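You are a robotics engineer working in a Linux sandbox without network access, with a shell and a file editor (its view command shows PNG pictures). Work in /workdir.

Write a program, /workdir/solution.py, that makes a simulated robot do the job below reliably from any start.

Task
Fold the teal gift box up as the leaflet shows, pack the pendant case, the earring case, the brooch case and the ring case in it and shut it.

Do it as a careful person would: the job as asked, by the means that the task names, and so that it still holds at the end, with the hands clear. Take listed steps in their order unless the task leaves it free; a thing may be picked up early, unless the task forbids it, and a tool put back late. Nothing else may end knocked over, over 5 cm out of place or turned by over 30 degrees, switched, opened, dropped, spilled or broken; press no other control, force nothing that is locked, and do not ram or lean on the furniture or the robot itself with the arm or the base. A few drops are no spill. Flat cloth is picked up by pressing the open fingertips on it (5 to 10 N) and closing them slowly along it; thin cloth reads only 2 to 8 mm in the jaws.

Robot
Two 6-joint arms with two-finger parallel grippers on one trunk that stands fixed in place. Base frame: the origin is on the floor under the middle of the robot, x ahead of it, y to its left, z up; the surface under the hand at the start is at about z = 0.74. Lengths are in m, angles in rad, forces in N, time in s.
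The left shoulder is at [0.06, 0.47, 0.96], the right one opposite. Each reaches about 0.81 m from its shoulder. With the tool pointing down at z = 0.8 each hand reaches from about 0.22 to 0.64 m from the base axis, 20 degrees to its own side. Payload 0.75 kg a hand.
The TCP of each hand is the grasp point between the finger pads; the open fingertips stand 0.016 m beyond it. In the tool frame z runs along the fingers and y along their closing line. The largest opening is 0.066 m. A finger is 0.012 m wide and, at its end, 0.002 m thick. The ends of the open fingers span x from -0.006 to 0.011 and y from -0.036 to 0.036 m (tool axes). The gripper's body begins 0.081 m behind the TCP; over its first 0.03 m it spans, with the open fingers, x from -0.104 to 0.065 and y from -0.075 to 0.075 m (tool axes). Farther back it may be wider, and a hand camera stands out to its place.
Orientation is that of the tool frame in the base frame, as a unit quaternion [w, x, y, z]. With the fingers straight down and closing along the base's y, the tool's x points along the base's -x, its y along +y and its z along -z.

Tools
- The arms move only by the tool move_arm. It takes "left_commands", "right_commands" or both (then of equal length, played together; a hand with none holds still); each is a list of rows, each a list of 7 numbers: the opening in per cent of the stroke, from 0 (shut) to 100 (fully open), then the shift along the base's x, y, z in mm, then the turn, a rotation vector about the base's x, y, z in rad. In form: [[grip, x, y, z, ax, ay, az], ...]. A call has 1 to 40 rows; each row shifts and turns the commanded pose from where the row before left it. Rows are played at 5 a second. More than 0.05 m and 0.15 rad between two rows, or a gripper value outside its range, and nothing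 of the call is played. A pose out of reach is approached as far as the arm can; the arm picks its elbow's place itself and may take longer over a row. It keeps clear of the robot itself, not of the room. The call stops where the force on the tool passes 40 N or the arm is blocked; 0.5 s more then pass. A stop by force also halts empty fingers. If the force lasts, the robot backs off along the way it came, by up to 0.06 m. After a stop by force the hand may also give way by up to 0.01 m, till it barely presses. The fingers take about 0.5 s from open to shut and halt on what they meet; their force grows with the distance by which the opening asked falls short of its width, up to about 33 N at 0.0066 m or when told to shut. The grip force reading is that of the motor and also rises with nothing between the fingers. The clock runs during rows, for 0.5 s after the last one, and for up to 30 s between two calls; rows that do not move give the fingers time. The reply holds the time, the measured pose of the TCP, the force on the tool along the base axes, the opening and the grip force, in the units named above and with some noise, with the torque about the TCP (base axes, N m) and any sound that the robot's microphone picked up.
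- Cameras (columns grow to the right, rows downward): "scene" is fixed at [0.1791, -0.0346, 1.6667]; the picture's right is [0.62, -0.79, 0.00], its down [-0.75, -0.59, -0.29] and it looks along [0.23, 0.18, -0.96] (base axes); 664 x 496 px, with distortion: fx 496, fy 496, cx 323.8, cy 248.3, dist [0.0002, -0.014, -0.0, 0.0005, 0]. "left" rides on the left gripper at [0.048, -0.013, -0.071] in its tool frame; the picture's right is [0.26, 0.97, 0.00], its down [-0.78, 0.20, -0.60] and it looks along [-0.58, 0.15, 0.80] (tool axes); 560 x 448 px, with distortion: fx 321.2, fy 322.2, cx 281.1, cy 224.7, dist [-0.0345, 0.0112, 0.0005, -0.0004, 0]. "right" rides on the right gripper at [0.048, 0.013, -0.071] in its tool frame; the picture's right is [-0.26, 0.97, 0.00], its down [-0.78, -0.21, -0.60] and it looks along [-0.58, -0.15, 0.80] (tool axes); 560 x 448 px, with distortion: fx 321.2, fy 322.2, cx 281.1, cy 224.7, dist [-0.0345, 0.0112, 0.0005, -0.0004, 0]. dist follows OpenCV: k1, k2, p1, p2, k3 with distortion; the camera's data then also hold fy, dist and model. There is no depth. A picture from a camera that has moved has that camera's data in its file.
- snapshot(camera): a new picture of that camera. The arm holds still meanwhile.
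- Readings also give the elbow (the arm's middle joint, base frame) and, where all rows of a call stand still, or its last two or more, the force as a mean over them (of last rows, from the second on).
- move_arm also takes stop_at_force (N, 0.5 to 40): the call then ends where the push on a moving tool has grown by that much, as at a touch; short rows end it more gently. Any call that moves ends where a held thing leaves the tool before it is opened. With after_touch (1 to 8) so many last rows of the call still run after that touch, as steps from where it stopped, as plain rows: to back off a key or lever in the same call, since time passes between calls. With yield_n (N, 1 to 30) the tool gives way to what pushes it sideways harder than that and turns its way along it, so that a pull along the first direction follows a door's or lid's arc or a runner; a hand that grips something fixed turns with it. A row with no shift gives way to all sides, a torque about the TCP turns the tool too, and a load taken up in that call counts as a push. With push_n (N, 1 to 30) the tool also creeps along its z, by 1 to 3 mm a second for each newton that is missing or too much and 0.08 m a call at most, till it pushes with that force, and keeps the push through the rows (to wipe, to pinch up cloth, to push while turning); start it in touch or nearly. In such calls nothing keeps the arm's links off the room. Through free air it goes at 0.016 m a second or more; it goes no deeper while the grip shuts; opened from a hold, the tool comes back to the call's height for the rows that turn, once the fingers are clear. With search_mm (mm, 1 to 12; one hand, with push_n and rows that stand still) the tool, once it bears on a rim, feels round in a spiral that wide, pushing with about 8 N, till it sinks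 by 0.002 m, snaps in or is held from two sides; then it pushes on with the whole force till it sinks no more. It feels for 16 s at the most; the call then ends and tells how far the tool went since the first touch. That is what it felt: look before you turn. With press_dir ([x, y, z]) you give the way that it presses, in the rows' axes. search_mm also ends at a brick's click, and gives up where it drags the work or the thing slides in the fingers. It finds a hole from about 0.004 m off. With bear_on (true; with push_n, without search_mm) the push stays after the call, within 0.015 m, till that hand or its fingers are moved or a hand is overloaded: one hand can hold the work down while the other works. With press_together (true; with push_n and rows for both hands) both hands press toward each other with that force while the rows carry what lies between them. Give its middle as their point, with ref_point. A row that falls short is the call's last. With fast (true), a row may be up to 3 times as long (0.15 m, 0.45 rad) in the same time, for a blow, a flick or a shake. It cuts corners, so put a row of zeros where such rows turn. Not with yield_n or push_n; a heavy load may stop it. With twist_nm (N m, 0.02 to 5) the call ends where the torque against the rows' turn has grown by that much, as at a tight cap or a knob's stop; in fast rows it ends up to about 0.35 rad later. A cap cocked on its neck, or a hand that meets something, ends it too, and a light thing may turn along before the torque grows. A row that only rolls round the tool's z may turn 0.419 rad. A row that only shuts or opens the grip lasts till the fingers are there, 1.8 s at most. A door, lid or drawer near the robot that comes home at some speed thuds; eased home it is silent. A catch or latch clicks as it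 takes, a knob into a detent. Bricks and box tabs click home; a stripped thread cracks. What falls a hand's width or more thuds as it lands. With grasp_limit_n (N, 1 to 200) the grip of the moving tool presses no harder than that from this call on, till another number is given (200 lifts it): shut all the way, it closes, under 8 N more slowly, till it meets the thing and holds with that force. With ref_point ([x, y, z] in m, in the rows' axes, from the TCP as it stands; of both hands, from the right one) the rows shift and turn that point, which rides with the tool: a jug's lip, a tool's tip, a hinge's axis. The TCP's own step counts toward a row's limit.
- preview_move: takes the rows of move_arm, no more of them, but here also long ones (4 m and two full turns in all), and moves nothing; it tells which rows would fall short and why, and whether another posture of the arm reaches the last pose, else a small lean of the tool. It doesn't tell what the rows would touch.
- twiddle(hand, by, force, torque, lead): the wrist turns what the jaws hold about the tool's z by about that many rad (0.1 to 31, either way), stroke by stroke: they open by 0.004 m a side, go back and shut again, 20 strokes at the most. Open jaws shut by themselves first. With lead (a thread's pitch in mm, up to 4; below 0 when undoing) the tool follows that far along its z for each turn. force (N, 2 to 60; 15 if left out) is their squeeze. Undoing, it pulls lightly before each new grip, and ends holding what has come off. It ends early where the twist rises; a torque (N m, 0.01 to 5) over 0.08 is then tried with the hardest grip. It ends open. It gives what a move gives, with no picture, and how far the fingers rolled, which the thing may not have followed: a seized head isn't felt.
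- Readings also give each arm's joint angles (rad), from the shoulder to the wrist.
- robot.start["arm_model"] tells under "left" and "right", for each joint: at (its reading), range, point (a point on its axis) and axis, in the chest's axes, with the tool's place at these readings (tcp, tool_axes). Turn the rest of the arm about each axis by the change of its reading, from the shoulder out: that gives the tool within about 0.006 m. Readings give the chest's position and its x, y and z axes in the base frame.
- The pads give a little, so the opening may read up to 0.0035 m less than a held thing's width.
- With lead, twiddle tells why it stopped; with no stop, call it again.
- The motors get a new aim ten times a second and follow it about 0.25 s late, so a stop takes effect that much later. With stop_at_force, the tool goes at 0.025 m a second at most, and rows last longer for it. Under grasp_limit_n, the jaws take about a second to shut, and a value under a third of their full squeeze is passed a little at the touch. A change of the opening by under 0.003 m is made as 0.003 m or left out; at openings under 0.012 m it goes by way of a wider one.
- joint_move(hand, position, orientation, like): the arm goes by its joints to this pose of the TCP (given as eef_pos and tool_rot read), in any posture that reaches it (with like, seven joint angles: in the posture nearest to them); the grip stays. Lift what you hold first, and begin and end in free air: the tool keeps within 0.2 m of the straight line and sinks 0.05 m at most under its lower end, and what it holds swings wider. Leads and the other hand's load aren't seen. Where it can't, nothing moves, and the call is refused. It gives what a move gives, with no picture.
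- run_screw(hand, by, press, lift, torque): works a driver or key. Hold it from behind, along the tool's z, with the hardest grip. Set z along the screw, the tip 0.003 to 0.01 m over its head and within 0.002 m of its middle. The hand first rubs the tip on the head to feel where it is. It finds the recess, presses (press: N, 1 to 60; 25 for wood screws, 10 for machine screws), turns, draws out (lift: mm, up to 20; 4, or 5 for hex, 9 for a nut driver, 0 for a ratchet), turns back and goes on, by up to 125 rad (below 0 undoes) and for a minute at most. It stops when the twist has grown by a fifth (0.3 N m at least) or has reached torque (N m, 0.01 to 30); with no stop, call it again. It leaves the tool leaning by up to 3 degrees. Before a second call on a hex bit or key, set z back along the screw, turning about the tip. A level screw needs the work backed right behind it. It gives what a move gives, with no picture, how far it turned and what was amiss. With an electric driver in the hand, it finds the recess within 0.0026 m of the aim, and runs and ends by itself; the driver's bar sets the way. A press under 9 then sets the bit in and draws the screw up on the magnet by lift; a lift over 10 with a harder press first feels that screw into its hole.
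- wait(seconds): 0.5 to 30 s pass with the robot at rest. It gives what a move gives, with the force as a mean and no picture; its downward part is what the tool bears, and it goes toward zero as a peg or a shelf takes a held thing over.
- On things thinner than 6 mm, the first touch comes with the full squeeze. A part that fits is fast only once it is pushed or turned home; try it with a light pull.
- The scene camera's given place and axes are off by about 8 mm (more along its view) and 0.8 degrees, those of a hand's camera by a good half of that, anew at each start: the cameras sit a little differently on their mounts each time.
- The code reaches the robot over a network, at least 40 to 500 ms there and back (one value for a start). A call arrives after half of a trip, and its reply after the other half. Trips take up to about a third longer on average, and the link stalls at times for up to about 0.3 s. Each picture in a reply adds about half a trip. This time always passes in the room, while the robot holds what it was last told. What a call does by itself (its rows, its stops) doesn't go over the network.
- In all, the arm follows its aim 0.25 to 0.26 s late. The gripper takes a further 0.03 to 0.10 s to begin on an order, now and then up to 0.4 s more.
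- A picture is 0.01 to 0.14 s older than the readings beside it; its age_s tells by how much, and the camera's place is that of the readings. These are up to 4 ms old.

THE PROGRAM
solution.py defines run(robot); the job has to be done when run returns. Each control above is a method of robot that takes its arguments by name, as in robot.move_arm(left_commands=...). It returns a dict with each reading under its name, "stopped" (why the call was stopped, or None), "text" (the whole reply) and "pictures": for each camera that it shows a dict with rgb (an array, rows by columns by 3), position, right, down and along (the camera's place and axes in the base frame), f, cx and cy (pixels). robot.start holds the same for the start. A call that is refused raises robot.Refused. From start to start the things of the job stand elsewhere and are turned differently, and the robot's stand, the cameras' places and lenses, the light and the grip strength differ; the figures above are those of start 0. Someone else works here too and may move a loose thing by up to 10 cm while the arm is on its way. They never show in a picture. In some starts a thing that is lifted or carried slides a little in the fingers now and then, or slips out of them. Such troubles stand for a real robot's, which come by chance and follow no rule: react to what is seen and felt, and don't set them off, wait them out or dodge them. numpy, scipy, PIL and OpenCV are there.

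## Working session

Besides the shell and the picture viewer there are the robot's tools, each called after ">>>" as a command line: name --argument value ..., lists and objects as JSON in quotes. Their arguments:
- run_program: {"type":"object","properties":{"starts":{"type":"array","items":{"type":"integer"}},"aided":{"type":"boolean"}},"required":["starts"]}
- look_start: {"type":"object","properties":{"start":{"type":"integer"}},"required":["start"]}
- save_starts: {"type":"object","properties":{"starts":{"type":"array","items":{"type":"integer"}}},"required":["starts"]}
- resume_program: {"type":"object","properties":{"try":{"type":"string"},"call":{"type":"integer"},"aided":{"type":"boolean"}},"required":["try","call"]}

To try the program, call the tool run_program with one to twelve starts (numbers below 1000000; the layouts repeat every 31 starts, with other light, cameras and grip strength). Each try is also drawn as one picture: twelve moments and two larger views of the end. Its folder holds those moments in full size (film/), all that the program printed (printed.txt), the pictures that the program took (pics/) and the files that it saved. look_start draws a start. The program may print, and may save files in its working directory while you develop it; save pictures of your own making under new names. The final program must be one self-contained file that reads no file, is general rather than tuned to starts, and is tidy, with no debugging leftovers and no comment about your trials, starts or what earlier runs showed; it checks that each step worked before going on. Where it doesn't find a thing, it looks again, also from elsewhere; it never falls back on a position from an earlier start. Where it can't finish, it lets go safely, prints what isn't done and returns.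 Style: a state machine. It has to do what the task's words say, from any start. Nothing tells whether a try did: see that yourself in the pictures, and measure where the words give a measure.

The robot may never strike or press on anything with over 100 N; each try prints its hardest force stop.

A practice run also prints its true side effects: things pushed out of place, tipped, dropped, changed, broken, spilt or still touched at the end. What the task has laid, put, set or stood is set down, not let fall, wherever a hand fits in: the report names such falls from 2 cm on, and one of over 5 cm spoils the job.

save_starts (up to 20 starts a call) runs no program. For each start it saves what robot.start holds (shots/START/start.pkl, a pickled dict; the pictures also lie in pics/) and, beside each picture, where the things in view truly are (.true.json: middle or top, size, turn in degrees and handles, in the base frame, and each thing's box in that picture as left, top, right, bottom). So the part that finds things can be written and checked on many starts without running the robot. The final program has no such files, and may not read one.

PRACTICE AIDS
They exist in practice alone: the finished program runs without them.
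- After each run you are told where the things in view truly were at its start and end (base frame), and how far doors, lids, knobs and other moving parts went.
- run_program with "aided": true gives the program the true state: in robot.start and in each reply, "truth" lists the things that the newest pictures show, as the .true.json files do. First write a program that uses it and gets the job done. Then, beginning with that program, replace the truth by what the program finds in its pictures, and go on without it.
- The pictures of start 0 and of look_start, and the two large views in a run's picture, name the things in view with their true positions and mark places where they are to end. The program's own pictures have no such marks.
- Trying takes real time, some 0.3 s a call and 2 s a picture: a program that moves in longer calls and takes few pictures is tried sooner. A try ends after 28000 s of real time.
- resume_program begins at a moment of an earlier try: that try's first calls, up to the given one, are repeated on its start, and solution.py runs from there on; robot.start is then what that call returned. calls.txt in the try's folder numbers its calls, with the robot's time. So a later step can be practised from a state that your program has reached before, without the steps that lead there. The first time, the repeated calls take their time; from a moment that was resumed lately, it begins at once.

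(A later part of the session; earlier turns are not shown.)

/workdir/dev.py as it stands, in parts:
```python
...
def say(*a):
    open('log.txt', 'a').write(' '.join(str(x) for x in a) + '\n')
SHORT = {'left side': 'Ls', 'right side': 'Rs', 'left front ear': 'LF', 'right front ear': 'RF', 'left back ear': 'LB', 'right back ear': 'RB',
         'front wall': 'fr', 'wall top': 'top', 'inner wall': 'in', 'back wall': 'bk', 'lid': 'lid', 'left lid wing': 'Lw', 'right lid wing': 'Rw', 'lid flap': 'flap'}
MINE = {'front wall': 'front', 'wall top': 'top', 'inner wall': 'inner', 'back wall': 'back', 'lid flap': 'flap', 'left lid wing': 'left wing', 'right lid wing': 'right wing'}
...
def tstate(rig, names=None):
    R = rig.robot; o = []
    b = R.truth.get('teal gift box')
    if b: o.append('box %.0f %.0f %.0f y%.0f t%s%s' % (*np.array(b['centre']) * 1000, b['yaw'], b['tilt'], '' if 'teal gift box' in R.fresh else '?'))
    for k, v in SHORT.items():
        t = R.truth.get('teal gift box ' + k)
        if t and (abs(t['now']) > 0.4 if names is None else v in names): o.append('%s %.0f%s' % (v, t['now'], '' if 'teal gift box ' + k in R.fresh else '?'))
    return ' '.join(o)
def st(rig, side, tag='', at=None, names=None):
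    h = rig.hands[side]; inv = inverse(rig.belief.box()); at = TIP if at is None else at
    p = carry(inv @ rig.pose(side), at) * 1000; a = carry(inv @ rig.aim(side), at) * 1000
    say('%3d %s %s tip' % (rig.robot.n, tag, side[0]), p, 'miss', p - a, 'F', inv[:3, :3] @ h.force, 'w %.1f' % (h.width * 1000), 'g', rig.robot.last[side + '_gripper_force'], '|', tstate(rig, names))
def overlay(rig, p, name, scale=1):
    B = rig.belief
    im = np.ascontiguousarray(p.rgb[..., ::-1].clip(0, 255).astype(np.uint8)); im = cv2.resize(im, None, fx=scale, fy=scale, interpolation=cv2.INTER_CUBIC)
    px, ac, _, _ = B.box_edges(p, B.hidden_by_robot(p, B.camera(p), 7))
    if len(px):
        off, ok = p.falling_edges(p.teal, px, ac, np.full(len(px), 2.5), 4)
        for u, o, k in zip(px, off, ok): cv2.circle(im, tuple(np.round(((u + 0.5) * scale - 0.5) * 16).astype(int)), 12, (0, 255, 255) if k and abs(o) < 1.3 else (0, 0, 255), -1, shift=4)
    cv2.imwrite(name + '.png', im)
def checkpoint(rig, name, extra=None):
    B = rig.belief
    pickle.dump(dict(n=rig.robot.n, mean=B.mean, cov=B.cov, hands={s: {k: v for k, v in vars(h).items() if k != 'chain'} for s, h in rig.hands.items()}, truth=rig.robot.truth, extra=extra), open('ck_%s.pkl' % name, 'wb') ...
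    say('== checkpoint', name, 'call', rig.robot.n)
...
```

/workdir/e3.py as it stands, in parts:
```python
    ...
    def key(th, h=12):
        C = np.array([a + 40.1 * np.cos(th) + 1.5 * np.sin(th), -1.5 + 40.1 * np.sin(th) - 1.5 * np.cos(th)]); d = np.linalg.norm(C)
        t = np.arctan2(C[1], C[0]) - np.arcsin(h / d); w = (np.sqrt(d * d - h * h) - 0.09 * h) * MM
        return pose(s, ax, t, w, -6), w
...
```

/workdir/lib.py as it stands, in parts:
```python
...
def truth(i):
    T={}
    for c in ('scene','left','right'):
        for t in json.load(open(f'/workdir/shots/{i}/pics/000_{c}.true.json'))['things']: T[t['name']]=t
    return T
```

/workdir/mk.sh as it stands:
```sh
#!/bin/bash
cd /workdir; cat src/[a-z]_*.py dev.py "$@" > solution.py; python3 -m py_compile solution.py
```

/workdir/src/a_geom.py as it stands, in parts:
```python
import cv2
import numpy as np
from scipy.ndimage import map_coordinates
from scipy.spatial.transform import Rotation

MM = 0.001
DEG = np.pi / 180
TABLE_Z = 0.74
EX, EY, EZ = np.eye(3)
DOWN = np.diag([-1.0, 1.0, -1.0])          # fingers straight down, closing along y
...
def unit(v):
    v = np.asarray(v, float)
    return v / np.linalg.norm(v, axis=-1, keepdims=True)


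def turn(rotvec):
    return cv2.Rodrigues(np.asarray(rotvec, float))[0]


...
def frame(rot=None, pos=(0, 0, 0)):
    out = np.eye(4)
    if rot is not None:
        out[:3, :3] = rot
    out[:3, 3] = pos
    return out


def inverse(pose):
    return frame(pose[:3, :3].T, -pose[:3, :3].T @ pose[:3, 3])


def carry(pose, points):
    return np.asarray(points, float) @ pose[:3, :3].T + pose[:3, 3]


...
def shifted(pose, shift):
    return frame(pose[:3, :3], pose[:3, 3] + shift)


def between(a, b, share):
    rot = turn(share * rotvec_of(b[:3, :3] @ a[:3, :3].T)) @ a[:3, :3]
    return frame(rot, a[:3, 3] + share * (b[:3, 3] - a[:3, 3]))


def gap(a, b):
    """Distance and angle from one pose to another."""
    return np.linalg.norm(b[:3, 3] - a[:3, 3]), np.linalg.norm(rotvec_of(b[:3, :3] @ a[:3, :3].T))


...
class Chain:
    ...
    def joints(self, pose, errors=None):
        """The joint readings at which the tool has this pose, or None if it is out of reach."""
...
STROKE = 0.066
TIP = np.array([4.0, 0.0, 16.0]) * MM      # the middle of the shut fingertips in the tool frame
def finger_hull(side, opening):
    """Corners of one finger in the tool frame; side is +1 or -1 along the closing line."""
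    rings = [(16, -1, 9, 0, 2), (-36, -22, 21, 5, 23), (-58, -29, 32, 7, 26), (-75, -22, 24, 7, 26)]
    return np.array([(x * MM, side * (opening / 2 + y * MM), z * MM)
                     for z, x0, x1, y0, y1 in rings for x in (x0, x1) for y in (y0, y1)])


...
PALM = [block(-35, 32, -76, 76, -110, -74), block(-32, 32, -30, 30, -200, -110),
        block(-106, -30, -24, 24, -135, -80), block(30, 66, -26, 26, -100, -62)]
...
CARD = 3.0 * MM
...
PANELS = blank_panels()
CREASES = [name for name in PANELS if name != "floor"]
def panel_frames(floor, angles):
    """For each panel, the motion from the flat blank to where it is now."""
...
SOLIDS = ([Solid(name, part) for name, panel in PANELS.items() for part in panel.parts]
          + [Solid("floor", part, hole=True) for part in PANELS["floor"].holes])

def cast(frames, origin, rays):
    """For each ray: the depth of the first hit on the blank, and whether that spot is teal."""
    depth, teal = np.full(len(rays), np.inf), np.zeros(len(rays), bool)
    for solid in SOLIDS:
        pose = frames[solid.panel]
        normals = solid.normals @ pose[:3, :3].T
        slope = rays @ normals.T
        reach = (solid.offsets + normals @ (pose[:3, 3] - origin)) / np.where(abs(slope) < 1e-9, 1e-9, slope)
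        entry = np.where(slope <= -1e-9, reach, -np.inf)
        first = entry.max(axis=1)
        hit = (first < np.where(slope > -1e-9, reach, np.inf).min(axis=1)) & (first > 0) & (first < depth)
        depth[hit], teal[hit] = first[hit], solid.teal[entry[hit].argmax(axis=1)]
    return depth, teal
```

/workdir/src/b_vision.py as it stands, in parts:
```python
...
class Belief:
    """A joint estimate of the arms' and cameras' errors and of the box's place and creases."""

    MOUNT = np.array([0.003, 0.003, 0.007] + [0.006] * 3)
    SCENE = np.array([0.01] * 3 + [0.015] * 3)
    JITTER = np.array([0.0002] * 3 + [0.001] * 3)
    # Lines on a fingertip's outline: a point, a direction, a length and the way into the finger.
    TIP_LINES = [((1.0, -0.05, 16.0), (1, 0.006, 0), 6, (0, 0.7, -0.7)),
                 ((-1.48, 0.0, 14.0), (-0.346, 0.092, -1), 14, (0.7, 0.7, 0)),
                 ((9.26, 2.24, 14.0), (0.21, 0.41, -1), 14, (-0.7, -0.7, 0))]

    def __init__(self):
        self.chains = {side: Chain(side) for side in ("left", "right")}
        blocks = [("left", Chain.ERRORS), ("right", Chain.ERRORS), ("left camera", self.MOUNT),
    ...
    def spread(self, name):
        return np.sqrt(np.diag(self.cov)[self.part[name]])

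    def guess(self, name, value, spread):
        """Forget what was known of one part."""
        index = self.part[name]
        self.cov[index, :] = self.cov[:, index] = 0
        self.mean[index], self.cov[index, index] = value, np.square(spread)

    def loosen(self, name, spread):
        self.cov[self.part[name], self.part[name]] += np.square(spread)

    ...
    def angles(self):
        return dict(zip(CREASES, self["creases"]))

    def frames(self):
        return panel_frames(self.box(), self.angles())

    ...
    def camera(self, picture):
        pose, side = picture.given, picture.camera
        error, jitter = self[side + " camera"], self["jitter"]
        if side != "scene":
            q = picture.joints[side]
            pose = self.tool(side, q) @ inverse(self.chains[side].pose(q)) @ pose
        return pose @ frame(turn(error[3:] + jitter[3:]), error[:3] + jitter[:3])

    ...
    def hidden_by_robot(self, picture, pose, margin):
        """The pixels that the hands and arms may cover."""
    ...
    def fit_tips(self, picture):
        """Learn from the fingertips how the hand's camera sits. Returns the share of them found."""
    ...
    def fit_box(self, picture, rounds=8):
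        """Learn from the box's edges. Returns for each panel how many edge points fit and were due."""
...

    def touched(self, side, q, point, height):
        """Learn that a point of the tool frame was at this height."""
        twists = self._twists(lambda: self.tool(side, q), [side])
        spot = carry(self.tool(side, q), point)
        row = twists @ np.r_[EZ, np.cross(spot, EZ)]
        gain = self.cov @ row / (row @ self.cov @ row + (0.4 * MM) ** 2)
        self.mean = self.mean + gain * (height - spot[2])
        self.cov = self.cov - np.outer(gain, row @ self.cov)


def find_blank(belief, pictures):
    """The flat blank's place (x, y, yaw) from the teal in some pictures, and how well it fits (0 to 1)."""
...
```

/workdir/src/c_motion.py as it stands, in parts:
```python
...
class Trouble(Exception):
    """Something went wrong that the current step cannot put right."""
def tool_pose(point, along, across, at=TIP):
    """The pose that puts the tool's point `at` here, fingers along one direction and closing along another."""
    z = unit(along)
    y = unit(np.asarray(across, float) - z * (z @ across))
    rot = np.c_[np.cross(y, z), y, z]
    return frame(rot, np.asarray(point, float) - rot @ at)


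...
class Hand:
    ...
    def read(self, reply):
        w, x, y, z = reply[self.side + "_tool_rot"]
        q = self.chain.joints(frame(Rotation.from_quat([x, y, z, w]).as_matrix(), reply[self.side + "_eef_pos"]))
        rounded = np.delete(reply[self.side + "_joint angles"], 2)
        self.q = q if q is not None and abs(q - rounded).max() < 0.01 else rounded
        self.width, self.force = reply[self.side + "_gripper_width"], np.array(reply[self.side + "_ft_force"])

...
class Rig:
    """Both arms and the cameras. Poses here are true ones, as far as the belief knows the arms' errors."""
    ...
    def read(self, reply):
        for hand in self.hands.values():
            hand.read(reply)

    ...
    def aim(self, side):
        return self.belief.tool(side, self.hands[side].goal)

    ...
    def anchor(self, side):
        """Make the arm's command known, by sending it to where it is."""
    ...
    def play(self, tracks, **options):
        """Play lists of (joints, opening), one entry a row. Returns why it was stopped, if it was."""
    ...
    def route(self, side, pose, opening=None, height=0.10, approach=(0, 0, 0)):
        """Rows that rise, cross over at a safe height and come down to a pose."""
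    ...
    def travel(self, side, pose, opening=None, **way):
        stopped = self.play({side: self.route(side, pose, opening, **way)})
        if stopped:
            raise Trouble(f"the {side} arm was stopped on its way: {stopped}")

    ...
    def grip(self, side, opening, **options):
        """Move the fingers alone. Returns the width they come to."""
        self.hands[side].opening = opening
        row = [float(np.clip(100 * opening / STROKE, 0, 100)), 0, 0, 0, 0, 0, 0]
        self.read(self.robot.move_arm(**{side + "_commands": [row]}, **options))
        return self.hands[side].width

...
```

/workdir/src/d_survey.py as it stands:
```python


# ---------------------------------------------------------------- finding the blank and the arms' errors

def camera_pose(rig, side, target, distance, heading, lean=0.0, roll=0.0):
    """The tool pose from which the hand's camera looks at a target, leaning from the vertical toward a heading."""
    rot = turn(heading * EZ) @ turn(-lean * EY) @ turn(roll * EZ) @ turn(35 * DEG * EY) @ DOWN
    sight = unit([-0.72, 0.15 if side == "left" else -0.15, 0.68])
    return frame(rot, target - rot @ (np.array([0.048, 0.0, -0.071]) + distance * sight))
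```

```bash
cd /workdir && cat > src/e_plan.py <<'EOF'


# ---------------------------------------------------------------- room for the hands

class Hull:
    """A convex piece of the hand as half-spaces, with points along its edges."""

    def __init__(self, corners, spacing):
        hull = ConvexHull(corners)
        planes = np.unique(hull.equations.round(6), axis=0)
        self.normals, self.offsets = planes[:, :3], -planes[:, 3]
        on = abs(corners @ self.normals.T - self.offsets) < 1e-5
        self.points = np.concatenate([
            np.linspace(corners[i], corners[j], int(np.linalg.norm(corners[i] - corners[j]) / spacing) + 2)
            for i, j in combinations(hull.vertices, 2) if (on[i] & on[j]).sum() >= 2])

    def distance(self, points):
        return (points @ self.normals.T - self.offsets).max(axis=1)


FINGERS = {s: Hull(finger_hull(s, 0.0), 4 * MM) for s in (1, -1)}
PALM_HULLS = [Hull(part, 15 * MM) for part in PALM]
PALM_POINTS = np.concatenate([hull.points for hull in PALM_HULLS])
BODY_X, BODY_Z = 0.185, 0.91               # the robot's own platform reaches this far and this high


def finger_points(opening):
    return np.concatenate([FINGERS[s].points + s * opening / 2 * EY for s in (1, -1)])


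def finger_distance(points, opening):
    return np.minimum(*(FINGERS[s].distance(points - s * opening / 2 * EY) for s in (1, -1)))


def palm_distance(points):
    return np.min([hull.distance(points) for hull in PALM_HULLS], axis=0)


class Shape:
    """The blank in one state of folding, for distances to it."""

    def __init__(self, floor, angles):
        self.frames = panel_frames(floor, angles)
        self.solids = [solid for solid in SOLIDS if solid.teal[0]]
        self.edges = [carry(self.frames[s.panel], np.r_[s.points[1::4], s.points[2::4], s.vertices]) for s in self.solids]

    def clearance(self, pose, opening, touched=()):
        """The least gap from the hand to the blank; the fingers may touch the named panels."""
        back, least = inverse(pose), np.inf
        fingers, palm = carry(pose, finger_points(opening)), carry(pose, PALM_POINTS)
        for solid, edge in zip(self.solids, self.edges):
            local, free = carry(back, edge), solid.panel in touched
            hand = carry(inverse(self.frames[solid.panel]), palm if free else np.r_[palm, fingers])
            least = min(least, (hand @ solid.normals.T - solid.offsets).max(axis=1).min(), palm_distance(local).min(),
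                        np.inf if free else finger_distance(local, opening).min())
        return least


def room_clearance(pose, opening):
    """The least gap from the palm to the table and from the hand to the robot's platform."""
    palm = carry(pose, PALM_POINTS)
    hand = np.r_[palm, carry(pose, finger_points(opening)[::3])]
    return min(palm[:, 2].min() - TABLE_Z - 0.025, np.maximum(hand[:, 0] - BODY_X, hand[:, 2] - BODY_Z).min())


def hands_clearance(pose, opening, other, other_opening):
    """The least gap between the two hands."""
    least = np.inf
    for (a, a_opening), (b, b_opening) in permutations([(pose, opening), (other, other_opening)]):
        points = carry(inverse(b) @ a, np.r_[PALM_POINTS, finger_points(a_opening)[::3]])
        least = min(least, palm_distance(points).min(), finger_distance(points, b_opening).min())
    return least


# ---------------------------------------------------------------- strokes
# Poses of a stroke are given in the box frame, so that they follow the box when it is seen to have moved.

Key = namedtuple("Key", "pose opening angles")


def fold_frame(crease, angles):
    """A crease's own axes in the box frame: x out along the unfolded panel, y toward its inner face, z the hinge."""
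    panel = PANELS[crease]
    own = frame(np.c_[np.cross(EZ, panel.axis), EZ, panel.axis], panel.pivot)
    return panel_frames(np.eye(4), angles)[panel.parent] @ own


def fork(point, opening, finger, lean, pitch, flip):
    """A pose in a fold frame, closing across the hinge, with the outer (+1) or inner (-1) fingertip at a point.

    The hand leans outward by `lean` and along the hinge by `pitch`; `flip` turns it half round.
    """
    across = np.array([np.cos(lean), -np.sin(lean), 0])
    along = -np.cos(pitch) * np.array([np.sin(lean), np.cos(lean), 0]) - np.sin(pitch) * EZ
    pose = tool_pose(point, along, flip * across, TIP + flip * finger * opening / 2 * EY)
    return shifted(pose, 5 * MM * abs(pose[1, 0]) * EY)


def seated(pose, points, angle, length, span=(-1, 1)):
    """The pose moved square to a panel (at this angle in its fold frame) till these tool points just touch its back."""
    radial, inward = np.array([np.cos(angle), np.sin(angle), 0]), np.array([-np.sin(angle), np.cos(angle), 0])
    spots = carry(pose, points)
    over = (spots @ radial < length) & (spots[:, 2] > span[0]) & (spots[:, 2] < span[1])
    return shifted(pose, -inward * ((spots[over] @ inward).max() + CARD / 2)) if over.any() else pose


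LENGTH = {"side": 40.1 * MM, "wing": 32.2 * MM, "flap": 31.5 * MM, "inner": 39.4 * MM}


def length_of(crease):
    return LENGTH[crease.split()[-1]]


def sweep_keys(crease, angles, end, u, lean, pitch, flip):
    """The outer finger gets behind a raised edge and carries the panel round to the end angle."""
    length, start, opening, keys = length_of(crease), angles[crease], 0.05, []
    base, slope = fold_frame(crease, angles), np.pi / 2 - lean - 5 * DEG
    for angle in np.linspace(start, end, int((end - start) / (11 * DEG)) + 2):
        edge = length * np.array([np.cos(angle), np.sin(angle)]) + CARD / 2 * np.array([np.sin(angle), -np.cos(angle)])
        way = max(angle, slope)
        overlap = min(0.3 * length, (edge[1] + MM - 2 * MM * np.sin(lean)) / np.sin(way))
        pose = fork((*(edge - overlap * np.array([np.cos(way), np.sin(way)])), u), opening, 1, lean, pitch, flip)
        if angle > slope:
            pose = seated(pose, FINGERS[flip].points + flip * opening / 2 * EY, angle, length)
        keys.append(Key(base @ pose, opening, {**angles, crease: angle}))
    beside = shifted(keys[0].pose, 6 * MM * base[:3, 0])
    return [Key(shifted(beside, 25 * MM * EZ), opening, angles), Key(beside, opening, angles)] + keys


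def hold_poses(rig, side, spots):
    """Poses in the box frame in which a shut hand presses on one of these spots, best first."""
    box, chain, found = rig.belief.box(), rig.hands[side].chain, []
    for spot in spots:
        point = carry(box, spot)
        home = np.arctan2(*(chain.shoulder - point)[1::-1])
        for lean, veer in [(0, 0)] + list(product((20, 35, 50), (0, -40, 40, -80, 80))):
            way = turn((home + veer * DEG) * EZ)
            for spin in (0, 90, 180, 270):
                rot = way @ turn(lean * DEG * EY) @ turn(spin * DEG * EZ) @ DOWN
                low = min(finger_points(0.0), key=lambda p: rot[2] @ p)
                pose = frame(rot, point - rot @ (TIP if lean == 0 else low))
                room = min(chain.room(chain.joints(shifted(pose, z * EZ))) for z in (-0.01, 0.05))
                if room > 0.08 and room_clearance(pose, 0.0) > 0:
                    found.append((min(room, 0.4) - lean / 250, inverse(box) @ pose))
    return [pose for _, pose in sorted(found, key=lambda entry: -entry[0])]


Plan = namedtuple("Plan", "side keys holder hold")
OTHER = {"left": "right", "right": "left"}


def plan_stroke(rig, options, touched, spots=(), sides=("left", "right")):
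    """Of (cost, keys) options, the best that one arm can play while the other, if spots are given, holds."""
    box, ranked, holds = rig.belief.box(), [], {}
    for (cost, keys), side in product(options, sides):
        chain, sample = rig.hands[side].chain, keys[::3] + keys[-1:]
        path = [chain.joints(box @ key.pose) for key in sample]
        room = min(map(chain.room, path))
        if room > 0.08 and abs(np.diff(path, axis=0)).max() < 1.5:
            ranked.append((cost - min(room, 0.4), side, keys, sample))
    for _, side, keys, sample in sorted(ranked, key=lambda entry: entry[0]):
        if min(room_clearance(box @ key.pose, key.opening) for key in sample) < 0:
            continue
        shapes = [Shape(np.eye(4), key.angles) for key in sample]
        if any(shape.clearance(key.pose, key.opening, touched) < 3 * MM for shape, key in zip(shapes, sample)):
            continue
        if not spots:
            return Plan(side, keys, None, None)
        holder = OTHER[side]
        if holder not in holds:
            flat = [name for name in PANELS if shapes[0].frames[name][2, 2] > 0.995]
            holds[holder] = [pose for pose in hold_poses(rig, holder, spots)
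                             if all(shape.clearance(pose, 0.0, flat) > 5 * MM for shape in shapes)]
        for hold in holds[holder]:
            if all(hands_clearance(key.pose, key.opening, hold, 0.0) > 0.03 for key in sample):
                return Plan(side, keys, holder, hold)
    return None
EOF
python3 - <<'EOF'
s=open('/workdir/src/a_geom.py').read()
s=s.replace('''import cv2
import numpy as np
from scipy.ndimage import map_coordinates
''','''from collections import namedtuple
from itertools import combinations, permutations, product

import cv2
import numpy as np
from scipy.ndimage import map_coordinates
from scipy.spatial import ConvexHull
''')
open('/workdir/src/a_geom.py','w').write(s)
EOF
cat > tv.py <<'EOF'
import pickle, time, json, glob
for f in sorted(glob.glob('/workdir/src/[a-z]_*.py')): exec(compile(open(f).read(),f,'exec'))
np.set_printoptions(precision=2,suppress=True,linewidth=200)
def readq(B,r):
    J={}
    for h in ('left','right'):
        w,x,y,z=r[h+'_tool_rot']; J[h]=B.chains[h].joints(frame(Rotation.from_quat([x,y,z,w]).as_matrix(),r[h+'_eef_pos']))
    return J,{h:r[h+'_gripper_width'] for h in J}
class Fake:
    def __init__(s,i=0):
        import lib; s.start=lib.start(i)
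def fakerig(x,y,yaw):
    rig=Rig(Fake()); rig.belief.guess('place',(x,y,yaw*DEG),0.001); return rig
EOF
cat > t5.py <<'EOF'
from tv import *
print([len(h.points) for h in FINGERS.values()],[len(h.normals) for h in FINGERS.values()],len(PALM_POINTS))
spots=[np.array([x,y,3])*MM for x in (-50,0,50) for y in (-90,0,90,140)]
for x,y,yaw in [(0.368,0.236,-91),(0.37,0.2,-91),(0.37,0.2,-45),(0.37,0.1,-45),(0.39,0.1,-9),(0.39,0.2,-9)]:
  rig=fakerig(x,y,yaw)
  for c in ('left side','right side'):
    t=time.time(); A={n:0.0 for n in CREASES}; A[c]=15*DEG
    opts=[(abs(p)/200+abs(l-15)/200+abs(u)/500,sweep_keys(c,A,167*DEG,u*MM,l*DEG,p*DEG,f)) for u in (-35,0,35) for l in (0,15,30) for p in (-40,-20,0,20,40) for f in (1,-1)]
    t1=time.time(); P=plan_stroke(rig,opts,[c],spots)
    print((x,y,yaw),c,P and (P.side,P.keys[5].pose[:3,2],P.hold[:3,3]*1000,P.hold[:3,2]),'%.1f %.1f'%(t1-t,time.time()-t1))
EOF
python3 t5.py
```

```text
[295, 295] [15, 15] 288
(0.368, 0.236, -91) left side ('left', array([ 0.26,  0.  , -0.97]), array([ 56.9 , -93.19,  17.25]), array([-0.55,  0.17, -0.82])) 0.1 0.6
(0.368, 0.236, -91) right side None 0.1 1.4
(0.37, 0.2, -91) left side ('left', array([ 0.26,  0.  , -0.97]), array([ 56.84, -93.33,  17.25]), array([-0.54,  0.18, -0.82])) 0.1 0.7
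(0.37, 0.2, -91) right side ('right', array([-0.47,  0.34, -0.81]), array([-53.53,  91.87,  19.  ]), array([ 0.,  0., -1.])) 0.1 4.9
(0.37, 0.2, -45) left side ('left', array([ 0.24, -0.34, -0.91]), array([ 50.21, -93.72,  18.72]), array([-0.11,  0.32, -0.94])) 0.1 0.8
(0.37, 0.2, -45) right side ('left', array([-0.24, -0.34, -0.91]), array([  2.01, -97.33,  17.25]), array([-0.22,  0.53, -0.82])) 0.1 1.2
(0.37, 0.1, -45) left side ('left', array([ 0.24, -0.34, -0.91]), array([ 53.67, -92.66,  18.38]), array([-0.28,  0.2 , -0.94])) 0.1 1.6
(0.37, 0.1, -45) right side ('right', array([-0.24,  0.34, -0.91]), array([-46.02,  90.44,  19.  ]), array([ 0.,  0., -1.])) 0.1 3.9
(0.39, 0.1, -9) left side None 0.1 0.3
(0.39, 0.1, -9) right side ('left', array([-0.24, -0.34, -0.91]), array([-49.  , -87.19,  21.11]), array([ 0.11,  0.32, -0.94])) 0.1 1.5
(0.39, 0.2, -9) left side None 0.1 0.2
(0.39, 0.2, -9) right side ('left', array([-0.26,  0.  , -0.97]), array([-52.96, -97.01,  17.25]), array([ 0.15,  0.55, -0.82])) 0.1 0.8
```

```bash
cd /workdir && python3 - <<'EOF'
s=open('src/b_vision.py').read()
a=s.index('    def touched(self')
s=s[:a]+'''    def outline_score(self, looks, place, angles):
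        """How well the blank's silhouette covers the teal of some pictures and nothing else."""
        frames = panel_frames(frame(turn(place[2] * EZ), (*place[:2], TABLE_Z)), angles)
        corners = np.concatenate([carry(frames[s.panel], s.vertices[len(s.corners):]) for s in SOLIDS])
        score = 0.0
        for picture, pose, evidence in looks:
            pixels = np.clip(picture.pixels(pose, corners)[0], -4000, 4000) * (16 / self.COARSE) - 7
            mask = np.zeros(evidence.shape, np.uint8)
            for polygon in np.split(pixels.astype(np.int32), OUTLINE_ENDS):
                cv2.fillConvexPoly(mask, polygon, 1, shift=4)
            score += cv2.mean(evidence, mask)[0] * cv2.countNonZero(mask)
        return score

    def search(self, pictures, reach, creases=()):
        """Find a box that is too far from the estimate for its edges to be told apart."""
        looks = []
        for picture in pictures:
            pose = self.camera(picture)
            evidence = np.where(picture.is_teal, 1.0, -1.0) * ~self.hidden_by_robot(picture, pose, 4)
            looks.append((picture, pose, cv2.resize(evidence, None, fx=1 / self.COARSE, fy=1 / self.COARSE,
                                                    interpolation=cv2.INTER_AREA)))

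        def score(state):
            return self.outline_score(looks, state[:3], {**self.angles(), **dict(zip(creases, state[3:]))})

        now = np.r_[self["place"], [self.angle(name) for name in creases]]
        steps = np.r_[0.025, 0.025, 15 * DEG, [20 * DEG] * len(creases)]
        counts = np.round(np.array([reach[0], reach[0], reach[1]]) / steps[:3]).astype(int)
        grid = [now + steps * np.r_[cell, np.zeros(len(creases))] for cell in product(*(range(-n, n + 1) for n in counts))]
        ends = []
        for state in sorted(grid, key=score)[-3:]:
            best = score(state)
            for size in (1, 0.5, 0.25, 0.12):
                for _ in range(8):
                    value, trial = max(((score(state + move), tuple(state + move))
                                        for move in np.r_[np.diag(steps), -np.diag(steps)] * size))
                    if value <= best:
                        break
                    best, state = value, np.array(trial)
            ends.append((best, tuple(state)))
        state = max(ends)[1]
        self.guess("place", state[:3], [0.006, 0.006, 0.04])
        for name, angle in zip(creases, state[3:]):
            self.guess(name, angle, 6 * DEG)

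    def try_fit(self, picture, least=0.7):
        """Fit the box's edges, but learn nothing from a picture that does not agree. Returns the counts or None."""
        mean, cov = self.mean.copy(), self.cov.copy()
        counts = self.fit_box(picture)
        good, due = np.sum(list(counts.values()), axis=0)
        if good >= max(25, least * due):
            return counts
        self.mean, self.cov = mean, cov
        return None

'''+s[a:]
s=s.replace('''    JITTER = ''','''    COARSE = 6                                 # pixels to one cell of a silhouette
    JITTER = ''')
open('src/b_vision.py','w').write(s)
s=open('src/a_geom.py').read()
s=s.replace('''

def cast(''','''OUTLINE_ENDS = np.cumsum([len(solid.corners) for solid in SOLIDS])[:-1]


def cast(''')
open('src/a_geom.py','w').write(s)
EOF
git mv 2>/dev/null; mv src/e_plan.py src/d_plan.py; rm src/d_survey.py
cat > src/e_acts.py <<'EOF'


# ---------------------------------------------------------------- looking at the box

SIGHT = {"left": unit([-0.72, 0.15, 0.68]), "right": unit([-0.72, -0.15, 0.68])}    # clear of the fingers, tool axes
LENS = np.array([0.048, 0.0, -0.071])


def view_poses(rig, side, target, distances, leans=(0, 25, 45)):
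    """(pose, joints) from which this hand's camera sees a point, with room all round the hand."""
    chain, found = rig.hands[side].chain, []
    shape = Shape(rig.belief.box(), rig.belief.angles())
    home = np.arctan2(*(chain.shoulder - target)[1::-1])
    for distance, lean, veer, spin in product(distances, leans, (0, -60, 60), range(0, 360, 60)):
        if lean or not veer:
            rot = (turn((home + veer * DEG) * EZ) @ turn(lean * DEG * EY) @ turn(spin * DEG * EZ) @ turn(40 * DEG * EY)
                   @ DOWN)
            pose = frame(rot, target - rot @ (LENS + distance * SIGHT[side]))
            q = chain.joints(pose)
            if (chain.room(q) > 0.15 and pose[2, 3] > TABLE_Z + 0.09 and room_clearance(pose, STROKE) > 0.02
                    and shape.clearance(pose, STROKE) > 0.02):
                found.append((pose, q))
    return found


def parking(side):
    sign = 1 if side == "left" else -1
    return frame(turn(-sign * 0.3 * EZ) @ DOWN, (0.32, sign * 0.42, TABLE_Z + 0.17))


def park(rig, *sides):
    tracks = {side: rig.route(side, parking(side)) for side in sides if gap(rig.aim(side), parking(side))[0] > 0.01}
    if tracks:
        rig.play(tracks)


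def make_way(rig, side, *poses):
    """Park the other hand if it is near any of these poses or the way there."""
    other, path = OTHER[side], [rig.aim(side), *poses]
    spots = [between(a, b, share) for a, b in zip(path, path[1:]) for share in (0.33, 0.67, 1)]
    if min(hands_clearance(shifted(spot, z * EZ), STROKE, rig.aim(other), STROKE) for spot in spots for z in (0, 0.08)) < 0.05:
        park(rig, other)


def look(rig, camera, creases=()):
    """Take a picture and bring the box's estimate up to date. Returns the edge counts, or None if it is not seen."""
    belief, picture = rig.belief, rig.picture(camera)
    counts = belief.try_fit(picture)
    for reach in ((0.025, 15 * DEG), (0.125, 45 * DEG)):
        if counts is None:
            mean, cov = belief.mean.copy(), belief.cov.copy()
            belief.search([picture], reach, creases)
            counts = belief.try_fit(picture)
            if counts is None:
                belief.mean, belief.cov = mean, cov
    rig.latest = picture
    return counts


def survey(rig, side, count):
    """Look at the blank from postures as unlike as can be, which shows the arm's own errors."""
    views = view_poses(rig, side, rig.belief.box()[:3, 3], (0.22, 0.30))
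    taken = [rig.hands[side].q]
    chosen = []
    for _ in range(min(count, len(views))):
        pose, q = max(views, key=lambda view: min(np.linalg.norm((view[1] - q) * (2, 2, 2, 1, 1.5, 0.6)) for q in taken))
        taken.append(q)
        chosen.append((pose, q))
    while chosen:
        pose, _ = chosen.pop(int(np.argmin([abs(q - rig.hands[side].q).max() for _, q in chosen])))
        make_way(rig, side, pose)
        rig.travel(side, pose, STROKE, height=0.11)
        look(rig, side)
        yield


# ---------------------------------------------------------------- folding

def set_after(angle):
    """The angle that a crease springs back to after it was bent this far."""
    return max(0.0, 0.58 * (angle - 11 * DEG))


def bend_for(rest):
    return min(rest / 0.58 + 11 * DEG, 178 * DEG)


def press(rig, side, hold):
    """Put the shut fingers on the blank and bear down on it."""
    pose = rig.belief.box() @ hold
    make_way(rig, side, pose)
    rig.travel(side, shifted(pose, 12 * MM * EZ), 0.0, approach=-0.03 * EZ)
    rig.move(side, shifted(pose, -4 * MM * EZ), speed=0.03)
    rig.belief.loosen("place", [3 * MM, 3 * MM, 0.01])


def follow(rig, side, keys, speed=0.05, **options):
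    box = rig.belief.box()
    return rig.move(side, *[(box @ key.pose, key.opening) for key in keys], speed=speed, **options)


def lift_keys(crease, angles, end, u, pitch, flip, inside):
    """One finger stands on the blank, the other takes a flat panel by its edge; tilting the hand raises the edge."""
    length, base, keys = length_of(crease), fold_frame(crease, angles), []
    opening = min(length + inside + 5 * MM, STROKE)

    def key(tilt, height, width, angle):
        pose = fork((length + 4.5 * MM - opening + (opening - width) / 2, CARD / 2 + height, u), width, -1, -tilt, pitch, flip)
        return Key(base @ pose, width, {**angles, crease: angle})

    level, held = -CARD / opening, opening - 9 * MM
    keys = [key(level, 30 * MM, opening, 0.0), key(level, 9 * MM, opening, 0.0), key(level, -5 * MM, opening, 0.0)]
    for angle in np.linspace(0, end, 5)[1:]:
        tilt = np.arctan2(length * np.sin(angle) - CARD, held - length + length * np.cos(angle))
        keys.append(key(tilt, -9 * MM, held, angle))
    return keys


def lift_edge(rig, crease, end, us, inside=0.02):
    angles = rig.belief.angles()
    options = [(abs(pitch) / 100 + abs(u - us[0]) / 500, lift_keys(crease, angles, end, u * MM, pitch * DEG, flip, inside))
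               for u in us for pitch in (0, -15, 15, -30, 30) for flip in (1, -1)]
    plan = plan_stroke(rig, options, [name for name in PANELS if abs(angles.get(name, 0)) < 5 * DEG])
    if plan is None:
        raise Trouble(f"no hand reaches the edge of the {crease}")
    side, keys = plan.side, plan.keys
    make_way(rig, side, rig.belief.box() @ keys[0].pose)
    rig.travel(side, rig.belief.box() @ keys[0].pose, keys[0].opening)
    look(rig, side)
    follow(rig, side, keys[1:2])
    follow(rig, side, keys[2:3], 0.03)
    yield side
    rig.grip(side, 0.0, grasp_limit_n=10)
    yield side
    follow(rig, side, [key._replace(opening=0.0) for key in keys[3:]], 0.04)
    yield side
    rig.grip(side, keys[0].opening, grasp_limit_n=200)
    rig.move(side, shifted(rig.aim(side), 0.03 * EZ), shifted(rig.belief.box() @ keys[0].pose, 0.03 * EZ))
    rig.belief.loosen("place", [6 * MM, 6 * MM, 0.03])
    rig.belief.guess(crease, set_after(end), 8 * DEG)
    look(rig, side, [crease])
    yield side
EOF
cat > ex.py <<'EOF'
def bp(rig, x, y, z): return carry(rig.belief.box(), np.array([x, y, z]) * MM)
def bv(rig, *v): return rig.belief.box()[:3, :3] @ np.array(v, float)
def tot(r): return '%d/%d' % tuple(np.sum(list(r.values()), 0)) if r else 'FAIL'
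def shot(rig, cam, tag):
    p = rig.picture(cam); cv2.imwrite('s_%s.png' % tag, p.rgb[..., ::-1].clip(0, 255).astype(np.uint8)); return p
def sync(rig):
    for k in SHORT:
        t = rig.robot.truth.get('teal gift box ' + k)
        if t: rig.belief.guess(MINE.get(k, k), t['now'] * DEG, 3 * DEG)
def bstate(rig):
    B = rig.belief
    return 'box %.0f %.0f y%.1f ' % tuple(B['place'] * (1000, 1000, 1 / DEG)) + ' '.join('%s %.0f~%.0f' % (v, B.angle(MINE.get(k, k)) / DEG, B.spread(MINE.get(k, k))[0] / DEG) for k, v in SHORT.items() if abs(B.angle(MINE.get(k, k))) > 2 * DEG)
_look = look
def look(rig, camera, *a, **k):
    r = _look(rig, camera, *a, **k); overlay(rig, rig.latest, 'o%03d' % rig.robot.n)
    say('%3d  look' % rig.robot.n, camera[0], tot(r), bstate(rig), '|', tstate(rig)); return r
def begin(rig):
    B = rig.belief; R = rig.robot
    P = {c: rig.picture(c, R.start) for c in R.start['pictures']}
    pl, sc = find_blank(B, P.values()); B.guess('place', pl, [0.02, 0.02, 0.06])
    say([B.fit_tips(P[h]) for h in ('left', 'right')], [tot(B.try_fit(P[c])) for c in ('left', 'scene', 'right')])
    for s in ('left', 'right'): rig.anchor(s)
    for s in ('right', 'left'):
        for _ in survey(rig, s, 5): pass
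SPOTS = [np.array([x, y, 3]) * MM for x in (0, -50, 50) for y in (0, -90, 90, 140)]
def sweep(rig, c, end, us=(0, -35, 35), spots=SPOTS, touched=()):
    B = rig.belief; A = B.angles()
    opts = [(abs(p) / 200 + abs(l - 15) / 200 + abs(u - us[0]) / 500, sweep_keys(c, A, end, u * MM, l * DEG, p * DEG, f)) for u in us for l in (0, 15, 30) for p in (-40, -20, 0, 20, 40) for f in (1, -1)]
    P = plan_stroke(rig, opts, [c, *touched], spots)
    say('plan', c, P.side, P.keys[3].pose[:3, 2], P.hold[:3, 3] * 1000, P.hold[:3, 2])
    press(rig, P.holder, P.hold); st(rig, P.holder, 'hold')
    rig.travel(P.side, B.box() @ P.keys[0].pose, P.keys[0].opening); look(rig, P.side)
    n = len(P.keys)
    for part in (P.keys[1:3], P.keys[3:n // 2], P.keys[n // 2:n - 3], P.keys[n - 3:]):
        follow(rig, P.side, part); st(rig, P.side, 'to %.0f' % (part[-1].angles[c] / DEG))
    back = [k for k in P.keys[::-1] if k.angles[c] > set_after(end) - 20 * DEG]
    follow(rig, P.side, back, 0.08); st(rig, P.side, 'back')
    rig.move(P.side, shifted(rig.aim(P.side), 0.05 * EZ)); B.guess(c, set_after(end), 8 * DEG); B.loosen('place', [2 * MM, 2 * MM, 0.01]); look(rig, P.side, [c])
    rig.move(P.holder, shifted(rig.aim(P.holder), 0.06 * EZ)); B.loosen('place', [2 * MM, 2 * MM, 0.01])
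    return P
EOF
cat > e4.py <<'EOF'
def test(rig):
    begin(rig); checkpoint(rig, 'cal')
    for c in ('left side', 'right side'):
        for s in lift_edge(rig, c, 38 * DEG, (0, -35, 35)): st(rig, s, 'lift')
        checkpoint(rig, c[0] + '1')
        sweep(rig, c, 167 * DEG)
        checkpoint(rig, c[0] + '2')
EOF
./mk.sh ex.py e4.py
```

```text
(no output)
```

>>> run_program --starts '[14]' --aided true

```text
start 14: the program ran to its end; ended at 196 s after 73 calls; force stops 0; side effects: none; picture: runs/016_start14/film.png
truly, at the start (base frame, m): teal gift box middle [0.374, 0.113, 0.741], turned -55.0 degrees; pendant case middle [0.412, -0.235, 0.752], turned 6.0 degrees; teal gift box inside top [0.376, 0.114, 0.743], turned -55.0 degrees; earring case middle [0.494, -0.232, 0.752], turned -4.0 degrees; brooch case middle [0.409, -0.155, 0.752], turned -1.0 degrees; ring case middle [0.491, -0.152, 0.752], turned 10.0 degrees; order tray middle [0.451, -0.193, 0.744], turned 2.0 degrees; polishing cloth middle [0.458, -0.447, 0.756], its own corners [[0.374, -0.413, 0.741], [0.354, -0.495, 0.742], [0.524, -0.445, 0.741], [0.495, -0.322, 0.741]], 32% lying open; teal gift box front wall middle [0.303, 0.063, 0.741], turned to -0.0 degrees (shut 90.0, open 0.0); teal gift box wall top middle [0.284, 0.05, 0.741], turned to -0.0 degrees (shut 90.0, open 0.0); teal gift box inner wall middle [0.265, 0.037, 0.741], turned to 0.0 degrees (shut 90.0, open 0.0); teal gift box left front ear middle [0.241, 0.15, 0.741], turned to -0.0 degrees (shut 90.0, open 0.0); teal gift box left side middle [0.313, 0.2, 0.741], turned to 0.0 degrees (shut 90.0, open 0.0); teal gift box right front ear middle [0.363, -0.025, 0.741], turned to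 -0.0 degrees (shut 90.0, open 0.0); teal gift box right side middle [0.435, 0.026, 0.741], turned to 0.0 degrees (shut 90.0, open 0.0); teal gift box back wall middle [0.445, 0.163, 0.741], turned to -0.0 degrees (shut 90.0, open 0.0)
truly, at the end (base frame, m): teal gift box middle [0.382, 0.109, 0.742], turned -59.0 degrees; pendant case middle [0.412, -0.235, 0.752], turned 6.0 degrees; teal gift box inside top [0.383, 0.11, 0.743], turned -59.0 degrees; earring case middle [0.494, -0.232, 0.752], turned -4.0 degrees; brooch case middle [0.409, -0.155, 0.752], turned -1.0 degrees; ring case middle [0.491, -0.152, 0.752], turned 10.0 degrees; teal gift box back wall middle [0.456, 0.153, 0.741], turned to 0.0 degrees (shut 90.0, open 0.0); teal gift box left back ear middle [0.402, 0.244, 0.742], turned to 0.7 degrees (shut 90.0, open 0.0); teal gift box right side middle [0.436, 0.017, 0.742], turned to 0.5 degrees (shut 90.0, open 0.0); teal gift box left lid wing middle [0.479, 0.279, 0.742], turned to 0.1 degrees (shut 90.0, open 0.0); teal gift box right front ear middle [0.36, -0.028, 0.742], turned to 0.9 degrees (shut 90.0, open 0.0); teal gift box lid middle [0.527, 0.195, 0.742], turned to 0.1 degrees (shut 90.0, open 0.0); teal gift box left side middle [0.327, 0.201, 0.742], turned to 0.1 degrees (shut 90.0, open 0.0); teal gift box front wall middle [0.307, 0.065, 0.742], turned to -0.1 degrees (shut 90.0, open 0.0); teal gift box wall top middle [0.287, 0.053, 0.742], turned to 0.2 degrees (shut 90.0, open 0.0); teal gift box right back ear middle [0.51, 0.061, 0.742], turned to 0.7 degrees (shut 90.0, open 0.0)
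truly, parts that move: teal gift box front wall turns from 90 (shut) to 0 (open) degrees: -0 at the start, -0.1 to 0.5 on the way, -0.1 at the end; teal gift box wall top turns from 90 (shut) to 0 (open) degrees: -0 at the start, -0 to 0.3 on the way, 0.2 at the end; teal gift box inner wall turns from 90 (shut) to 0 (open) degrees: 0 at the start, 0 to 0.1 on the way, 0.1 at the end; teal gift box left front ear turns from 90 (shut) to 0 (open) degrees: -0 at the start, -0 to 1 on the way, 1 at the end; teal gift box left side turns from 90 (shut) to 0 (open) degrees: 0 at the start, 0 to 0.9 on the way, 0.1 at the end; teal gift box right front ear turns from 90 (shut) to 0 (open) degrees: -0 at the start, -0 to 1 on the way, 0.9 at the end; teal gift box right side turns from 90 (shut) to 0 (open) degrees: 0 at the start, 0 to 3.5 on the way, 0.5 at the end; teal gift box back wall turns from 90 (shut) to 0 (open) degrees: -0 at the start, -0.3 to 5.1 on the way, 0 at the end
```

```bash
cd /workdir && cat runs/016_start14/log.txt | cut -c1-170
```

```text
[np.float64(1.0), np.float64(1.0)] ['363/369', '291/396', 'FAIL']
  5  look r 248/249 box 373 118 y-55.4  | box 374 113 741 y-55 t0
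  7  look r 177/181 box 373 118 y-55.2  | box 374 113 741 y-55 t0
 10  look r 115/126 box 373 118 y-55.2  | box 374 113 741 y-55 t0
 12  look r 175/180 box 374 117 y-55.2  | box 374 113 741 y-55 t0
 14  look r 318/355 box 373 113 y-55.2  | box 374 113 741 y-55 t0
 17  look l 189/191 box 373 112 y-55.2  | box 374 113 741 y-55 t0
 19  look l 275/296 box 373 111 y-55.2  | box 374 113 741 y-55 t0
 21  look l 175/176 box 374 111 y-55.3  | box 374 113 741 y-55 t0
 24  look l 243/247 box 374 111 y-55.3  | box 374 113 741 y-55 t0
 27  look l 187/189 box 374 111 y-55.3  | box 374 113 741 y-55 t0
== checkpoint cal call 27
 30  look l 118/121 box 374 111 y-55.2  | box 374 113 741 y-55 t0
 32 lift l tip [-99.3  -0.2   1.9] miss [-0.9 -0.2  5.4] F [-5.2 -0.1 18.4] w 66.1 g 0.2 | box 374 113 741 y-55 t0
 33 lift l tip [-100.4   -0.     1.9] miss [-2.  -0.   5.4] F [-12.6  -0.8  23.4] w 63.8 g 8.3 | box 374 114 741 y-55 t0
 34 lift l tip [-90.8   0.3  10.5] miss [5.2 0.3 4.8] F [-2.2 -0.8  6.1] w 33.3 g 0.5 | box 371 119 741 y-56 t0
 37  look l 120/121 box 379 108 y-55.7  | box 378 109 741 y-56 t0 Ls 1 LB 1 fr 0
 37 lift l tip [-100.9   -3.    63.2] miss [2.7 0.4 1.7] F [ 5.  -0.4 -1.5] w 65.5 g 0.1 | box 378 109 741 y-56 t0 Ls 1 LB 1 fr 0
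== checkpoint l1 call 37
plan left side left [ 0.2 -0.3 -0.9] [ 50.1 -93.7  18.7] [ 0.1  0.3 -0.9]
 40 hold r tip [ 54.6 -88.4   3.6] miss [-0.7  0.9  3.9] F [ 3.1 -5.2  6. ] w 0.0 g 25.9 | box 378 110 742 y-55 t0 Ls 1 LB 1? RB 0
 42  look l 71/71 box 380 110 y-55.5  | box 378 110 741 y-55 t0 Ls 1 LB 1 RB 0?
 43 to 0 l tip [-104.     0.2   10. ] miss [-1.4  0.2  0.9] F [-7.9 -0.7  7. ] w 50.7 g 1.9 | box 378 111 741 y-55 t0 Ls 1 LB 1 RB 0?
 44 to 63 l tip [-77.6  -0.6  32.2] miss [ 0.2 -0.6 -1.1] F [-1.4 -0.  -3. ] w 50.4 g 0.0 | box 385 107 742 y-58 t0 LF 1 RF 1 LB 1 RB 0?
 45 to 136 l tip [-42.7  -0.9  31.9] miss [ 0.7 -0.9  1.4] F [-4.4 -1.7  1.5] w 50.4 g 0.1 | box 385 107 742 y-58 t0 LF 1 RF 1 LB 1 RB 0?
 46 to 167 l tip [-33.2  -0.6  19.2] miss [ 2.1 -0.6  1.6] F [-4.3 -0.7  2.2] w 50.4 g 0.0 | box 385 107 742 y-58 t0 LF 1 RF 1 LB 1 RB 0?
 47 back l tip [-70.3   0.5  37.3] miss [2.  0.5 1.4] F [ 4.2  1.3 -2.6] w 50.4 g 0.0 | box 385 107 742 y-58 t0 LF 1 RF 1 LB 1 RB 0?
 49  look l 89/105 box 387 109 y-58.1 Ls 23~1 | box 385 107 742 y-58 t0 LF 1 RF 1 LB 1
== checkpoint l2 call 50
 53  look l 91/99 box 384 106 y-58.0 Ls 23~1 | box 383 106 742 y-58 t0 LF 1? RF 1 LB 1?
 55 lift l tip [98.4 -0.4  1.9] miss [ 0.  -0.4  5.4] F [-11.8  -1.1   8. ] w 64.4 g 0.0 | box 383 106 742 y-58 t0 LF 1? RF 1 LB 1?
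 56 lift l tip [99.5 -0.2  2. ] miss [ 1.1 -0.2  5.5] F [ 3.6 -0.4 13.4] w 58.0 g 8.8 | box 385 103 741 y-58 t0 LF 1? RF 1 LB 1?
 57 lift l tip [98.9  0.3 11.5] miss [3.  0.3 5.9] F [ 7.5  0.  -0.6] w 34.7 g 0.0 | box 389 97 741 y-57 t0 Rs 0 LF 1? RF 1 LB 1?
 60  look l 95/97 box 384 106 y-57.7 Ls 23~1 | box 384 106 741 y-58 t0 Rs 0 LF 1? RF 1 LB 1?
 60 lift l tip [97.7 -1.3 61.9] miss [-0.4 -0.5  0.3] F [-11.4  -1.2   0.9] w 64.7 g 0.1 | box 384 106 741 y-58 t0 Rs 0 LF 1? RF 1 LB 1?
== checkpoint r1 call 60
plan right side right [-0.2  0.3 -0.9] [-51.5  93.7  19. ] [ 0. -0. -1.]
 63 hold l tip [-48.9  91.7   3.9] miss [1.1 1.7 4.9] F [-3.3 -0.5  8.5] w 0.0 g 23.7 | box 384 106 741 y-58 t0 Rs 0 LF 1? RF 1? LB 1
 65  look r 116/117 box 385 106 y-57.8 Ls 23~1 | box 384 106 741 y-58 t0 Rs 0 LF 1? RF 1 LB 1
 66 to -1 r tip [103.8 -37.1   8.8] miss [ 0.9 -2.1 -0.3] F [ 1.3 -4.6  1.9] w 50.1 g 0.1 | box 384 106 741 y-58 t0 Rs 0 LF 1? RF 1 LB 1
 67 to 62 r tip [ 99.  -37.   20.1] miss [ 20.7  -2.  -12.9] F [ 9.7 -4.5 -4.6] w 51.5 g 4.0 | box 383 107 747 y-58 t5 Rs 4 LF 1? RF 1 LB 5 RB 4 bk 5
 68 to 135 r tip [ 45.6 -34.7  30.4] miss [ 2.   0.3 -0.2] F [ 3.6 -7.2  0.8] w 50.1 g 0.1 | box 382 109 742 y-59 t0 Rs 0 LF 1? RF 1 LB 1 RB 4?
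 69 to 167 r tip [ 37.5 -34.3  17.3] miss [ 2.2  0.7 -0.2] F [ 4.1 -5.7  1.4] w 50.1 g 0.1 | box 382 109 742 y-59 t0 Rs 0 LF 1? RF 1 LB 1 RB 4?
 70 back r tip [ 72.7 -34.8  33.6] miss [-0.   0.2 -2.1] F [-4.1  8.5 -2.8] w 50.1 g 0.1 | box 382 109 742 y-59 t0 Rs 0 LF 1? RF 1 LB 1 RB 1
 72  look r FAIL box 385 106 y-57.8 Ls 23~1 Rs 90~8 | box 382 109 742 y-59 t0 Rs 0 LF 1? RF 1 LB 1 RB 1
== checkpoint r2 call 73
```

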